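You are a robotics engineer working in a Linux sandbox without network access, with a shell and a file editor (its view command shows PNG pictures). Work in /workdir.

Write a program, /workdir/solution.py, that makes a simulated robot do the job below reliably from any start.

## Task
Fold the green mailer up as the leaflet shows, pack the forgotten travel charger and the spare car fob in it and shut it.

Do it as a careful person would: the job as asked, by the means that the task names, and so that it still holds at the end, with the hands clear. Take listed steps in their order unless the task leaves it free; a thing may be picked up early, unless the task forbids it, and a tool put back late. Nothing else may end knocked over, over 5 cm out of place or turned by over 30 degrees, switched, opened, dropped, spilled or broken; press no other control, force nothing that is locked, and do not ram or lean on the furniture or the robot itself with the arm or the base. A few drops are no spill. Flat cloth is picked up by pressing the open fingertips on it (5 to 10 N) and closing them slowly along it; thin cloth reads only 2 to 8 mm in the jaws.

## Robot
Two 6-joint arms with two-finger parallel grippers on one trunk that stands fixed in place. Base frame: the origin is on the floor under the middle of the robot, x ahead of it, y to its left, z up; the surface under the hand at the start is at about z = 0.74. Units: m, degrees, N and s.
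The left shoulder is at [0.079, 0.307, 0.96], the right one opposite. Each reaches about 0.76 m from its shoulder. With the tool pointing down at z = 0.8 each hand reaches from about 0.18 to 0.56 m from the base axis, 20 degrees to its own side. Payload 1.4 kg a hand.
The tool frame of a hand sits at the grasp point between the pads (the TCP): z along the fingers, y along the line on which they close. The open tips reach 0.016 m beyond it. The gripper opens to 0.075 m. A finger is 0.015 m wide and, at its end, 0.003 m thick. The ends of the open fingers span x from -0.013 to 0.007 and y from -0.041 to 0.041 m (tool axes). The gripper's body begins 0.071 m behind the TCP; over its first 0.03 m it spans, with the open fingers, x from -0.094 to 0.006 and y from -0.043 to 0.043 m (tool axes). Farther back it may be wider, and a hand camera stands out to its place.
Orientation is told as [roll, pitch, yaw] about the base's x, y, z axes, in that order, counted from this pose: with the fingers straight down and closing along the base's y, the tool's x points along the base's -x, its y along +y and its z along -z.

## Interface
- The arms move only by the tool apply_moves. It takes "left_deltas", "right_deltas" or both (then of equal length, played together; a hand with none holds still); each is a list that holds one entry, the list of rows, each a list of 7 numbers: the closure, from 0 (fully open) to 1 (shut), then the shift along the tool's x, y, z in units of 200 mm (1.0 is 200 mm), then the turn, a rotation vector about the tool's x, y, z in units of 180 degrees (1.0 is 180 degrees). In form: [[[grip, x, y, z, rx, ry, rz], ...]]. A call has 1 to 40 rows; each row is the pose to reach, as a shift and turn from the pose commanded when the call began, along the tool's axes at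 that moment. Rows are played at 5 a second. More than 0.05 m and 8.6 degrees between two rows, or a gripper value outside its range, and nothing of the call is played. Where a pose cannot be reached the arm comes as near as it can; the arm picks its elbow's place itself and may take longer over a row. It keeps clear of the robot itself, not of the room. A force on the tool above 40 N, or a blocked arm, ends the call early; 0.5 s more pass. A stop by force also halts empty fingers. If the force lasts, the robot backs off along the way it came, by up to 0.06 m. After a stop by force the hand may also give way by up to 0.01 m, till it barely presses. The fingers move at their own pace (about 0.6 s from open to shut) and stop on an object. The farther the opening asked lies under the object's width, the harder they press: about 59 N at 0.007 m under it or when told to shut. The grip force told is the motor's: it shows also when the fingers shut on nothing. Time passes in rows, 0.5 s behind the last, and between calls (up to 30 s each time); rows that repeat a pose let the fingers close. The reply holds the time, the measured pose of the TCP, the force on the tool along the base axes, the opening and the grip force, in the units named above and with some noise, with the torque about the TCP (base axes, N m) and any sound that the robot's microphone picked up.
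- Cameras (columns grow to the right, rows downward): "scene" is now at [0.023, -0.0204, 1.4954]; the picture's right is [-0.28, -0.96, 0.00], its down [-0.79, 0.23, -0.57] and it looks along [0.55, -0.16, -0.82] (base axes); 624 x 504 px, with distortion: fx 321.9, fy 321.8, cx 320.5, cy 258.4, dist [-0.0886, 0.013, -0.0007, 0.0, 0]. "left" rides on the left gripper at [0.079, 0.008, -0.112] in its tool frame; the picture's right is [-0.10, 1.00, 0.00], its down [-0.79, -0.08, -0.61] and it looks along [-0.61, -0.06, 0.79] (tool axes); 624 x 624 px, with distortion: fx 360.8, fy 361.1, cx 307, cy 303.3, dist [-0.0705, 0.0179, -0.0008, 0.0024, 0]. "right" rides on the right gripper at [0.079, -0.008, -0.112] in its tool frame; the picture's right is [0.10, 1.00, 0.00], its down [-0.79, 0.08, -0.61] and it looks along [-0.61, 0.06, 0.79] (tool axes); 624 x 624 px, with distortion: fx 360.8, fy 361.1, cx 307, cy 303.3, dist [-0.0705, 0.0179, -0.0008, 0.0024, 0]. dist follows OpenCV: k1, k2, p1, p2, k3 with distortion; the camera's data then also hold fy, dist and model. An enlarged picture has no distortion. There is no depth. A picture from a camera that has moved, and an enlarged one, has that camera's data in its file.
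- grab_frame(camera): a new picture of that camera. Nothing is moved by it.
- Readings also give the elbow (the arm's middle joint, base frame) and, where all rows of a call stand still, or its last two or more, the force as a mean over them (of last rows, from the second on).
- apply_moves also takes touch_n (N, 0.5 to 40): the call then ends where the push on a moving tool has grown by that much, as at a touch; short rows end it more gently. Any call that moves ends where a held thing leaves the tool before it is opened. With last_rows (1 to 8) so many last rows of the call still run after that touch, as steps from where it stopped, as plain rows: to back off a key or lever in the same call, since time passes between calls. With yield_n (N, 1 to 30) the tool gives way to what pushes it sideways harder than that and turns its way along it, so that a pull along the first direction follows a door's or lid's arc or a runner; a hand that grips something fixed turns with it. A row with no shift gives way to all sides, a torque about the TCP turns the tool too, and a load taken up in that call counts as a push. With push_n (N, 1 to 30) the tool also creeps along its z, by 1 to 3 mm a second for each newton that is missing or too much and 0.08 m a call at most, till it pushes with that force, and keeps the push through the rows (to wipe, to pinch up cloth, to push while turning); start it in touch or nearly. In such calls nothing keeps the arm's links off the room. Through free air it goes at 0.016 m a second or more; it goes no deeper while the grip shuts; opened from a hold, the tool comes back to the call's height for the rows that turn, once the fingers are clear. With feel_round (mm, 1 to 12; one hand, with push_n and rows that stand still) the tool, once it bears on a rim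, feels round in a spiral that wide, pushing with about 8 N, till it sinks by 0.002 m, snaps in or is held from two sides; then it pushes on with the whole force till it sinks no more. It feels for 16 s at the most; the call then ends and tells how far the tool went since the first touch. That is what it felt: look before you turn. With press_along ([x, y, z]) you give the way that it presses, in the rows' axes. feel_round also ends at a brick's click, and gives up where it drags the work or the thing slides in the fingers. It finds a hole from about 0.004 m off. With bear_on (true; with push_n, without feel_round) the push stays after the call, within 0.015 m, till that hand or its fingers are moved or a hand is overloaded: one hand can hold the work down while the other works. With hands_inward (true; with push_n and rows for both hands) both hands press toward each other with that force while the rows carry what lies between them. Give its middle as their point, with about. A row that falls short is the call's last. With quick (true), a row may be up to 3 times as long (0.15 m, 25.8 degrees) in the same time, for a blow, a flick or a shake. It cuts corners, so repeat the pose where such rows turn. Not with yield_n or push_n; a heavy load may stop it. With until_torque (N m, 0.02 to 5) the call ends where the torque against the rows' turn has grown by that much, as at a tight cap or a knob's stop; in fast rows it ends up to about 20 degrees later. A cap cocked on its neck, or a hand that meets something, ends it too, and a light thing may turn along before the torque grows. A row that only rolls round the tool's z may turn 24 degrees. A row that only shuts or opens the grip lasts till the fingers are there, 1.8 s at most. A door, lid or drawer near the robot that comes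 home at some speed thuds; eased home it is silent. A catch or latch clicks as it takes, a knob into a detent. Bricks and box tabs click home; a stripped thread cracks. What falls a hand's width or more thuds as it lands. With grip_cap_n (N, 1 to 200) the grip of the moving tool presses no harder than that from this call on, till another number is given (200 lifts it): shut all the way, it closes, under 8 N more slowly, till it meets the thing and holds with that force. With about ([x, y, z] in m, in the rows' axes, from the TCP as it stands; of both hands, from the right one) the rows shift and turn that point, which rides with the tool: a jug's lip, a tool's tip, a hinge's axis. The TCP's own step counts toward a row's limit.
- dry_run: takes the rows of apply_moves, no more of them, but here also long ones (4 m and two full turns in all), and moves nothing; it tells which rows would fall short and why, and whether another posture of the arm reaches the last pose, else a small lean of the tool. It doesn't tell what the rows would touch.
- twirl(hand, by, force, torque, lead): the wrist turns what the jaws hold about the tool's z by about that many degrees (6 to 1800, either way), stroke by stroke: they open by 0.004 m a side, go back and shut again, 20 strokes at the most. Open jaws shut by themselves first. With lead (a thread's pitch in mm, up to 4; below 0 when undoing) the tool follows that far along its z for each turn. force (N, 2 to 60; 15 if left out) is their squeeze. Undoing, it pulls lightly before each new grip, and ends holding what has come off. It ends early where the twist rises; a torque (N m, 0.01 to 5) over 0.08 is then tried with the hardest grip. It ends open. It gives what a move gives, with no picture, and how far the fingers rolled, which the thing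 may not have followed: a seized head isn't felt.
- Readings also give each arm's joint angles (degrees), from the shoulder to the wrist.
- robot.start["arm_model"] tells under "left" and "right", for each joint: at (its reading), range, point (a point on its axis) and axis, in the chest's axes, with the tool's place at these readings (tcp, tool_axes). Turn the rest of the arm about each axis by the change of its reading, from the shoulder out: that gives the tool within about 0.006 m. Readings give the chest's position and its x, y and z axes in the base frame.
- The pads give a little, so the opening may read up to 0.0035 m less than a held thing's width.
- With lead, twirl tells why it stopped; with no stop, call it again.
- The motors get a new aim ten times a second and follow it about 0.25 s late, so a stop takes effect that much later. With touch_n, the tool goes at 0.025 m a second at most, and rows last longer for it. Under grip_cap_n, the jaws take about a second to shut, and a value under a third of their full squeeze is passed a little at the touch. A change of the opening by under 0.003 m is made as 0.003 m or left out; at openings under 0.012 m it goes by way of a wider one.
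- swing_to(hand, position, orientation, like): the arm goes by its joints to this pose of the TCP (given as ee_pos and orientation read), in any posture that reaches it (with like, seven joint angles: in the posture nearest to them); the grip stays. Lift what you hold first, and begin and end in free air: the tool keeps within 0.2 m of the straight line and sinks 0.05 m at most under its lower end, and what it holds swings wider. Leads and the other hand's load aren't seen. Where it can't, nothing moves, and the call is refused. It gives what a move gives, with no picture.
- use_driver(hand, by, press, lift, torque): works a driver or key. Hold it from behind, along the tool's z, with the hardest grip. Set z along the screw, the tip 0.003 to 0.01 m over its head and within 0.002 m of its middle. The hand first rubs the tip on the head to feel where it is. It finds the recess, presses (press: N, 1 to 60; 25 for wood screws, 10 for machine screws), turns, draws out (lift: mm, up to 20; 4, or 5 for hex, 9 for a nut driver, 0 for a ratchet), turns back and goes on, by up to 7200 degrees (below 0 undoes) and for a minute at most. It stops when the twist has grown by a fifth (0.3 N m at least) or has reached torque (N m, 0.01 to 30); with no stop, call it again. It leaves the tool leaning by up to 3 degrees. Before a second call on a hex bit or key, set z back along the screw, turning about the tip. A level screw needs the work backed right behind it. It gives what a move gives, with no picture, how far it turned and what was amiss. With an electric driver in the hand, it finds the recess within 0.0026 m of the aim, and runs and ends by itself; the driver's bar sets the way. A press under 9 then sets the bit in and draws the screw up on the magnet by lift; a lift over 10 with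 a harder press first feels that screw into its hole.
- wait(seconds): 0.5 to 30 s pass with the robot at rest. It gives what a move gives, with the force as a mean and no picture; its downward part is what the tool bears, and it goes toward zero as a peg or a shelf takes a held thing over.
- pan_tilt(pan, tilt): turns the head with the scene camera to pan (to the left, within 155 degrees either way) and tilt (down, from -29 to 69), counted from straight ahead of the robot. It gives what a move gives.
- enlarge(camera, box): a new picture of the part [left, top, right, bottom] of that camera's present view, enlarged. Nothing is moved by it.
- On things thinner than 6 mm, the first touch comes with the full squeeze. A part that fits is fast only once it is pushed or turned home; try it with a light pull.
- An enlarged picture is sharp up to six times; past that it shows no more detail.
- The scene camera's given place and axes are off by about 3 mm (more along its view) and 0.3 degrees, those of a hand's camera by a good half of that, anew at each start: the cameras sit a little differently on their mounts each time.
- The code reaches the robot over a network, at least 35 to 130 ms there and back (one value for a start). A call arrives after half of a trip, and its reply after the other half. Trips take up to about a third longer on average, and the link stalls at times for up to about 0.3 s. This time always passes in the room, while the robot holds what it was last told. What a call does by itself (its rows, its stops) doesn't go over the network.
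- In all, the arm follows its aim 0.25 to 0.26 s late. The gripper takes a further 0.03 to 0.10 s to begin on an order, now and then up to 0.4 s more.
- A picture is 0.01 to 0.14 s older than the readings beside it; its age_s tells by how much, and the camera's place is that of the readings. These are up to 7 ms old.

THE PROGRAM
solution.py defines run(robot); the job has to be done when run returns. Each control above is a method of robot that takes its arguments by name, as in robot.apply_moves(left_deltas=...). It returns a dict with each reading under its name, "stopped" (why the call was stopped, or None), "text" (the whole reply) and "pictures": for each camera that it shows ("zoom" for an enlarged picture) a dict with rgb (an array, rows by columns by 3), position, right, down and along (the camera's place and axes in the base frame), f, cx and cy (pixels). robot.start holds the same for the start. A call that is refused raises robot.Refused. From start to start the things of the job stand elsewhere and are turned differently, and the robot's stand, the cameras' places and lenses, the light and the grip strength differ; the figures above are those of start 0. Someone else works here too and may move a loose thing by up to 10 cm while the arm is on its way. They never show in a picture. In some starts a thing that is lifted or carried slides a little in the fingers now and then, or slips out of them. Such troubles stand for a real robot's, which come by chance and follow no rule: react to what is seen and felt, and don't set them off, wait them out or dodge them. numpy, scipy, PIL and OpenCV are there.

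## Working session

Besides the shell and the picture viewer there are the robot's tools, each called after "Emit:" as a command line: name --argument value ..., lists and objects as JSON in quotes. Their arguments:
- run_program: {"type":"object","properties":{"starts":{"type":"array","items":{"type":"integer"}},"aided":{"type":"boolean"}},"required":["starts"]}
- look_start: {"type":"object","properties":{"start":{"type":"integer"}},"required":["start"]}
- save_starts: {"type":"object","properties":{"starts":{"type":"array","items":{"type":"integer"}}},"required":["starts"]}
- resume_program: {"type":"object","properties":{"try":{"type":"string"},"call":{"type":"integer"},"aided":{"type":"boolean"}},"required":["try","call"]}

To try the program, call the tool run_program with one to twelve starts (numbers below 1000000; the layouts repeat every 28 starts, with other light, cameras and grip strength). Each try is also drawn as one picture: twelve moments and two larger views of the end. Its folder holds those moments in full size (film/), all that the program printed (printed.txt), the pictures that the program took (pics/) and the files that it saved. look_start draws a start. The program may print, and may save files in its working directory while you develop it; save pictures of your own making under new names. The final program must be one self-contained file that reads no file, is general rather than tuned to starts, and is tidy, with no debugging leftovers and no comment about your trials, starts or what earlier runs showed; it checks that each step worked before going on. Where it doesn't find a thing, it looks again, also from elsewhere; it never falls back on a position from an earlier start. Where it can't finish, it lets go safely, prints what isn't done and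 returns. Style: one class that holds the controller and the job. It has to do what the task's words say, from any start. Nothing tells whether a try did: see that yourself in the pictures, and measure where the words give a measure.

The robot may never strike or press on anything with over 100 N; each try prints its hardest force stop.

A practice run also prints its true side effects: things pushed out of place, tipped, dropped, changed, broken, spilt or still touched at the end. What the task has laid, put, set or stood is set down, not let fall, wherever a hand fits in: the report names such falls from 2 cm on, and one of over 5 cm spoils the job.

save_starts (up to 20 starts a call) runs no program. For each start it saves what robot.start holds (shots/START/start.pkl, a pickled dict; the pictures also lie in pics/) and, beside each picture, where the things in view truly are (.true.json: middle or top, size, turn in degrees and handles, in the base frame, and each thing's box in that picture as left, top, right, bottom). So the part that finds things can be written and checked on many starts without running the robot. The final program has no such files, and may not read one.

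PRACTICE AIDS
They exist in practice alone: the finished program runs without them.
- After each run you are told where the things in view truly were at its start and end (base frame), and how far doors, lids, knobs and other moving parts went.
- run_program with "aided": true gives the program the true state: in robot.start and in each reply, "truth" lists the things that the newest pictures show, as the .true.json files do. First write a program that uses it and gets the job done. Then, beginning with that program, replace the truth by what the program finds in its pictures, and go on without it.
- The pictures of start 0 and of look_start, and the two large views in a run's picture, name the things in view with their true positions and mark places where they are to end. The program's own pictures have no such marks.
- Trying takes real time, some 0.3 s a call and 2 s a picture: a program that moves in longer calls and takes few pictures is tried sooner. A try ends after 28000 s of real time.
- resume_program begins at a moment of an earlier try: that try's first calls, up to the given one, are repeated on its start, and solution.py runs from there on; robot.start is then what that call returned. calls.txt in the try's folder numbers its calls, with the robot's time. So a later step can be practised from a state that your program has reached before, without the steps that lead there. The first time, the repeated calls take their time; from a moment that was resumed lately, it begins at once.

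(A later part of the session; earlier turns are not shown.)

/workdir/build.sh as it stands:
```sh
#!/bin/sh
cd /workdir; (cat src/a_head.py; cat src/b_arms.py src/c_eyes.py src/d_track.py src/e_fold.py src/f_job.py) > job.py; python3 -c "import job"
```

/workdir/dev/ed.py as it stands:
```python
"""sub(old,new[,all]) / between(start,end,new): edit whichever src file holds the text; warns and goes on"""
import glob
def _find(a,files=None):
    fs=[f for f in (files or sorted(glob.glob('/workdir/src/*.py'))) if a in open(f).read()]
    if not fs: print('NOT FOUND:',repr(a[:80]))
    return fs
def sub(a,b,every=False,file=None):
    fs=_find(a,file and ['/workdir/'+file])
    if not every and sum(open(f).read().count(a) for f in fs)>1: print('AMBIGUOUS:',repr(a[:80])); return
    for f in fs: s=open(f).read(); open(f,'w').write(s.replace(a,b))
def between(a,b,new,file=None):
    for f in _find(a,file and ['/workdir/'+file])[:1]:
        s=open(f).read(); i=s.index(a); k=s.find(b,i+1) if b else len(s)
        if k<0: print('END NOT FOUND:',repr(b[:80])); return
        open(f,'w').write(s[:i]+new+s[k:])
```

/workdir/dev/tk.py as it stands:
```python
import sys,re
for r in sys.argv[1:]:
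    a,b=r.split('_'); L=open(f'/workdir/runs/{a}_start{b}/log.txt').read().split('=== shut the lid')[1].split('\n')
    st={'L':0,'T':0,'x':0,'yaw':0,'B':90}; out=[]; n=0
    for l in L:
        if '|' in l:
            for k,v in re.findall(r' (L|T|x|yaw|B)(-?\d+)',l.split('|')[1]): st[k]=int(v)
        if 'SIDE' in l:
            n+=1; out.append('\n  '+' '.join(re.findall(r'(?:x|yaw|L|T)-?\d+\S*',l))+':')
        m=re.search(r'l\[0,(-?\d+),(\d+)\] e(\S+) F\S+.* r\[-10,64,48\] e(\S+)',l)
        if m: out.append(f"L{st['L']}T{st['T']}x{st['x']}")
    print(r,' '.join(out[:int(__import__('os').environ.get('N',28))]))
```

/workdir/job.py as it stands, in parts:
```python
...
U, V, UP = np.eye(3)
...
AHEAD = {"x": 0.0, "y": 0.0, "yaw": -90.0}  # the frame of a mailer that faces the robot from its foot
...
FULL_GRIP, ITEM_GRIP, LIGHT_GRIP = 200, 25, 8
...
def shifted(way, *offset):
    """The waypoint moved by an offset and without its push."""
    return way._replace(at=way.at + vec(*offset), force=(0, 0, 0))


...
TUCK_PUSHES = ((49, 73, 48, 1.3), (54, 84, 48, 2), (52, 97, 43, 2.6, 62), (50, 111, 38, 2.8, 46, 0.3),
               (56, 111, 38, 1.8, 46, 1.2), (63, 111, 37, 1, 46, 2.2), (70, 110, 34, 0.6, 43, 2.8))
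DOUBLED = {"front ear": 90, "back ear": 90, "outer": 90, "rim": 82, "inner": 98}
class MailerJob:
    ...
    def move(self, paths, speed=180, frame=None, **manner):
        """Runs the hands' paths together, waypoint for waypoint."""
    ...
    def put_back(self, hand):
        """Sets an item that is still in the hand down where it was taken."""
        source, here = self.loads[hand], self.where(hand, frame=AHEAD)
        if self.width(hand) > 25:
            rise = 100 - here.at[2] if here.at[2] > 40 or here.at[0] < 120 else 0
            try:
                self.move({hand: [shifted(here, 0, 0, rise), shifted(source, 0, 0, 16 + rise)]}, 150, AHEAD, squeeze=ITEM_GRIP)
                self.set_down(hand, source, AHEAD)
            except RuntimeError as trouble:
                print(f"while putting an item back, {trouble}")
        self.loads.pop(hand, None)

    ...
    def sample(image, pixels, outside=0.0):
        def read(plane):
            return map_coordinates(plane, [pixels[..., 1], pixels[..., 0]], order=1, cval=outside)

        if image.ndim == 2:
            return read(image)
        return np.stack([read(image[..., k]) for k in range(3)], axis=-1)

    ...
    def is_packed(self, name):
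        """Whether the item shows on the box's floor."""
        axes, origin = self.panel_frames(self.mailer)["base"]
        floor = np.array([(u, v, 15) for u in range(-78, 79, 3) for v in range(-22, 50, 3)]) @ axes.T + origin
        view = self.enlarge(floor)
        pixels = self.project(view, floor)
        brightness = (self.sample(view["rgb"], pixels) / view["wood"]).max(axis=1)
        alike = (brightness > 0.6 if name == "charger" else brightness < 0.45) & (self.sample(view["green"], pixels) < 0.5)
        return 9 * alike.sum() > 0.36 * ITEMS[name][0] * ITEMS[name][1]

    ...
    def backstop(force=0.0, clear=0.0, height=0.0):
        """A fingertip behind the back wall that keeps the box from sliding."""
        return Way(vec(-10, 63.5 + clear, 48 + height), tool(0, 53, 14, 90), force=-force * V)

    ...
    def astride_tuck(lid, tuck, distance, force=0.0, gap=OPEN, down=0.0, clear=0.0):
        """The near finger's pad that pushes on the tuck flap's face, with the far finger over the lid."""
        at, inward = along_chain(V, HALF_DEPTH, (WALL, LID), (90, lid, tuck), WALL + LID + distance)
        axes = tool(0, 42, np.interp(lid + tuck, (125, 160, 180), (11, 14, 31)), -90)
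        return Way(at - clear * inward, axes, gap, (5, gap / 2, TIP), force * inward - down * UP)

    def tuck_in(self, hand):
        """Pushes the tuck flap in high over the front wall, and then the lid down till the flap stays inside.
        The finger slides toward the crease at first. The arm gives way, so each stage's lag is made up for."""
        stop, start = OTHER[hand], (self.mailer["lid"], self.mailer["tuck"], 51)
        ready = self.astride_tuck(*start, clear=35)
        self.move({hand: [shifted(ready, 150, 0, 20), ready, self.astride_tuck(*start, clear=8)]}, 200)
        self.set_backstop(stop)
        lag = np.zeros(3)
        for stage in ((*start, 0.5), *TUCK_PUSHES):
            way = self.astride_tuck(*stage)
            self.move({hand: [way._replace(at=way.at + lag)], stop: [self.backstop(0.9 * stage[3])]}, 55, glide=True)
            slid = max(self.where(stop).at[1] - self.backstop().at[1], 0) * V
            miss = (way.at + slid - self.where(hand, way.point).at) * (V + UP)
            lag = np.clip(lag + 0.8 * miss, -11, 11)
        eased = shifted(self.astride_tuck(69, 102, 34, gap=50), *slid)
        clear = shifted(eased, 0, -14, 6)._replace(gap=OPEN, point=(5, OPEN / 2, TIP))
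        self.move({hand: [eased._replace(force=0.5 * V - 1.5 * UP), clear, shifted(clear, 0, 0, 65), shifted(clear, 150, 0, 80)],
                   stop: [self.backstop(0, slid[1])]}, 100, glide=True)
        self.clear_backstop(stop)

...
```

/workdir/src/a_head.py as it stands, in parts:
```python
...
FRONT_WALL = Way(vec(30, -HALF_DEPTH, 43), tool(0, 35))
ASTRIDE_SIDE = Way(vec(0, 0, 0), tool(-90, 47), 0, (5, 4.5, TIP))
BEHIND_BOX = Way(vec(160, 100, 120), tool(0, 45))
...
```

```bash
cd /workdir && sed -i 's/ASTRIDE_SIDE = Way(vec(0, 0, 0), tool(-90, 47), 0, (5, 4.5, TIP))/ASTRIDE_SIDE = Way(vec(92.3, 33, 27), tool(-90, 47), 0, (5, 0, TIP))/' src/a_head.py && ./build.sh && sed -n 1,43p dev/fake.py | grep -n -i "look\|END" ; N=24 python3 dev/tk.py 064_198 064_200 064_203 064_206 064_207 064_210 064_216 064_321 064_333 064_324
```

```text
12:END={'kink the front':{'front':11},'kink the tuck':{'tuck':12},'raise the back':{'back':78},'raise the front':{'front':84},'turn the mailer to':{'back':71},'bend the tuck':{'tuck':44},'lower':{'lid':48},'curl':{'tuck':63},'tuck the':{'lid':68,'tuck':104},'press the lid':{'lid':90,'tuck':90}}
19:        s.it={n:f(T[n]) for n in ITEMS}; s.m0=dict(dict.fromkeys(CREASES,0.),**f(T['mailer'])); s.packed=set(); s.q=dict(s.posture); s.low=(99,''); s.what=''; s.end={}; s.slow=False; s.log=[]
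25:    def look(s,r=None):
26:        if r is not None: s.mailer.update(s.end)
28:    def look_from_side(s,h): s.move({h:[SIDE_VIEW]}); s.stand_by(h)
29:    def train_lid(s,h): s.end=END['lower']; MailerJob.train_lid(s,h)
30:    def curl_tuck(s,h): s.end=END['curl']; MailerJob.curl_tuck(s,h)
31:    def tuck_in(s,h): s.end=END['tuck the']; MailerJob.tuck_in(s,h)
32:    def press_lid(s,h): s.end=END['press the lid']; MailerJob.press_lid(s,h)
35:    def sight_blank(s,h): s.sightings[h].append(0)
43:        s.w=ITEMS[n][1]; R=a[1].axes; s.log.append(f'take {n[0]}{h[0]} cam{bearing(R[:,0]):.0f} lean{np.degrees(np.arccos(-R[2,2])):.0f} at({a[0]["x"]:.0f},{a[0]["y"]:.0f},{a[0]["yaw"]:.0f})'); return MailerJob.take(s,h,n,*a)
064_198 L66T61x0 
  x382(-4.6) yaw-92(+0.1) L40(+2) T44(-2): L35T117x385 
  x382(-4.1) yaw-93(-0.1) L39(+2) T67(-2): L37T71x383 L46T80x383 L51T91x383 L51T102x383 L51T116x381 L55T116x381 L62T118x381 L70T118x381 
  x374(-8.4) yaw-94(-0.4) L66(+2) T106(+1):
064_200 L70T63x0 
  x396(+3.2) yaw-90(-0.3) L43(+2) T49(-1): L41T115x397 
  x401(+2.6) yaw-92(-0.1) L42(+1) T65(-2): L41T70x397 L50T78x397 L55T90x397 L53T101x397 L51T115x397 L57T115x397 L70T104x400 L78T108x400
064_203 L68T58x0 
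  x402(-5.3) yaw-90(-0.5) L42(+2) T45(-2): L38T117x0 
  x403(-5.5) yaw-91(-0.5) L42(+2) T66(-2): L40T70x0 L48T78x405 L52T90x405 L50T101x405 L50T119x405 L55T119x405 L63T118x405 L68T120x405 
  x396(-9.4) yaw-93(-0.5) L64(+2) T106(-0):
064_206 L67T58x0 
  x401(+0.4) yaw-91(+0.0) L42(+3) T45(-1): L38T115x408 
  x408(+0.9) yaw-94(+0.3) L41(+2) T65(-2): L39T67x408 L48T78x408 L54T90x408 L52T102x408 L50T118x408 L54T118x408 L62T118x408 L67T118x408 
  x409(+0.7) yaw-95(+0.0) L64(+2) T105(-1):
064_207 L66T64x0 
  x393(+0.7) yaw-91(-0.5) L41(+2) T46(-2): L36T116x0 
  x392(+0.5) yaw-93(+0.0) L39(+1) T67(-1): L38T68x390 L45T78x390 L52T88x390 L51T99x390 L51T115x388 L55T115x388 L61T115x388 L67T120x388 
  x387(+0.9) yaw-94(-0.1) L36(+1) T67(-2): L34T68x384 L45T80x384 L51T91x384 L48T103x382 L48T118x382 L53T118x382 L60T117x382 L71T120x382 
  x384(+0.7) yaw-96(+0.3) L62(+2) T104(-2):
064_210 L66T67x0 
  x404(-2.1) yaw-92(+0.0) L40(+2) T47(-2): L35T115x0 
  x405(-2.3) yaw-93(-0.1) L39(+1) T65(-2): L38T69x0 L46T80x0 L52T92x0 L52T101x0 L50T115x404 L56T115x404 L63T115x406 L77T100x411
064_216 L69T59x0 
  x389(-3.0) yaw-91(+0.4) L42(+1) T46(-2): L38T114x394 
  x391(-2.4) yaw-93(+0.3) L42(+2) T65(-1): L40T69x392 L48T79x392 L53T89x392 L51T98x392 L51T117x390 L56T117x390 L64T117x390 L71T117x390 
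  x389(-3.4) yaw-94(+0.5) L69(+1) T101(-4):
064_321 L66T60x0 
  x396(-4.3) yaw-91(+0.2) L40(+2) T46(-0): L38T114x402 
  x397(-4.7) yaw-93(-0.0) L40(+1) T65(-1): L38T66x400 L47T79x400 L53T89x400 L50T99x400 L49T118x398 L55T118x398 L61T118x398 L67T122x398 
  x391(-4.6) yaw-95(+0.4) L34(+1) T64(-3): L33T67x394 L46T81x394 L51T91x394 L49T102x394 L49T119x392 L54T117x392 L60T117x392 L69T120x392 
  x388(-4.1) yaw-96(+0.2) L63(+1) T106(+0):
064_333 L67T62x0 
  x395(-0.7) yaw-91(-0.2) L41(+2) T47(-1): L37T116x399 
  x398(+0.1) yaw-93(+0.5) L41(+2) T66(-2): L39T68x397 L47T79x397 L53T91x397 L50T103x397 L48T120x395 L53T118x395 L61T118x395 L67T123x395 
  x396(-0.7) yaw-94(+0.3) L61(+2) T104(-1):
064_324 L66T59x0 
  x403(+1.9) yaw-90(+0.0) L40(+2) T46(-1): L38T115x405 
  x407(+1.5) yaw-92(+0.1) L40(+2) T65(-2): L38T67x405 L47T78x405 L52T89x405 L52T100x405 L50T115x405 L55T115x405 L62T115x405 L67T113x407 
  x408(+1.9) yaw-92(+0.8) L69(+2) T101(-4):
```

```bash
cd /workdir && PYTHONPATH=dev python3 - <<'X'
from ed import *
sub('''(63, 111, 37, 1, 46, 2.2), (70, 110, 34, 0.6, 43, 2.8))''','''(63, 111, 37, 1, 46, 2.2), (69, 110, 34, 0.6, 43, 2.8),
               (72, 108, 33, 0.5, 43, 3))''')
sub('''eased = shifted(self.astride_tuck(69, 102, 34, gap=50), *slid)''','''eased = shifted(self.astride_tuck(70, 102, 33, gap=50), *slid)''')
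sub('''                self.move({hand: [shifted(here, 0, 0, rise), shifted(source, 0, 0, 16 + rise)]}, 150, AHEAD, squeeze=ITEM_GRIP)
''','''                path = [shifted(here, 0, 0, rise), shifted(source, 0, 0, 16 + rise)]
                self.move({hand: path}, 150, AHEAD, squeeze=ITEM_GRIP)
''')
sub('''        self.move({hand: [eased._replace(force=0.5 * V - 1.5 * UP), clear, shifted(clear, 0, 0, 65), shifted(clear, 150, 0, 80)],
                   stop: [self.backstop(0, slid[1])]}, 100, glide=True)
''','''        path = [eased._replace(force=0.5 * V - 1.5 * UP), clear, shifted(clear, 0, 0, 65), shifted(clear, 150, 0, 80)]
        self.move({hand: path, stop: [self.backstop(0, slid[1])]}, 100, glide=True)
''')
sub('''        alike = (brightness > 0.6 if name == "charger" else brightness < 0.45) & (self.sample(view["green"], pixels) < 0.5)
''','''        alike = brightness > 0.6 if name == "charger" else brightness < 0.45
        alike &= self.sample(view["green"], pixels) < 0.5
''')
X
./build.sh; awk 'length>120{print FILENAME": "FNR": "length}' job.py; python3 -m pyflakes job.py 2>&1 | head; OMP_NUM_THREADS=1 python3 dev/fake.py 4 9 2>&1 | tail -3 | cut -c1-150
```

```text
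python3.13: No module named pyflakes
540 shut the lid
The mailer is folded, packed and shut.
4 t543 edge 240.0 710.0 (8, 'raise the back wall', 6) ['take cl cam0 lean30 at(517,191,-83)', 'parked [568. 276.]', 'take fr cam0 lean30 at(415,-405,-
```

```bash
cd /workdir && cp job.py solution.py && rm -rf tmp/src_065 && cp -r src tmp/src_065
```

```text
(no output)
```

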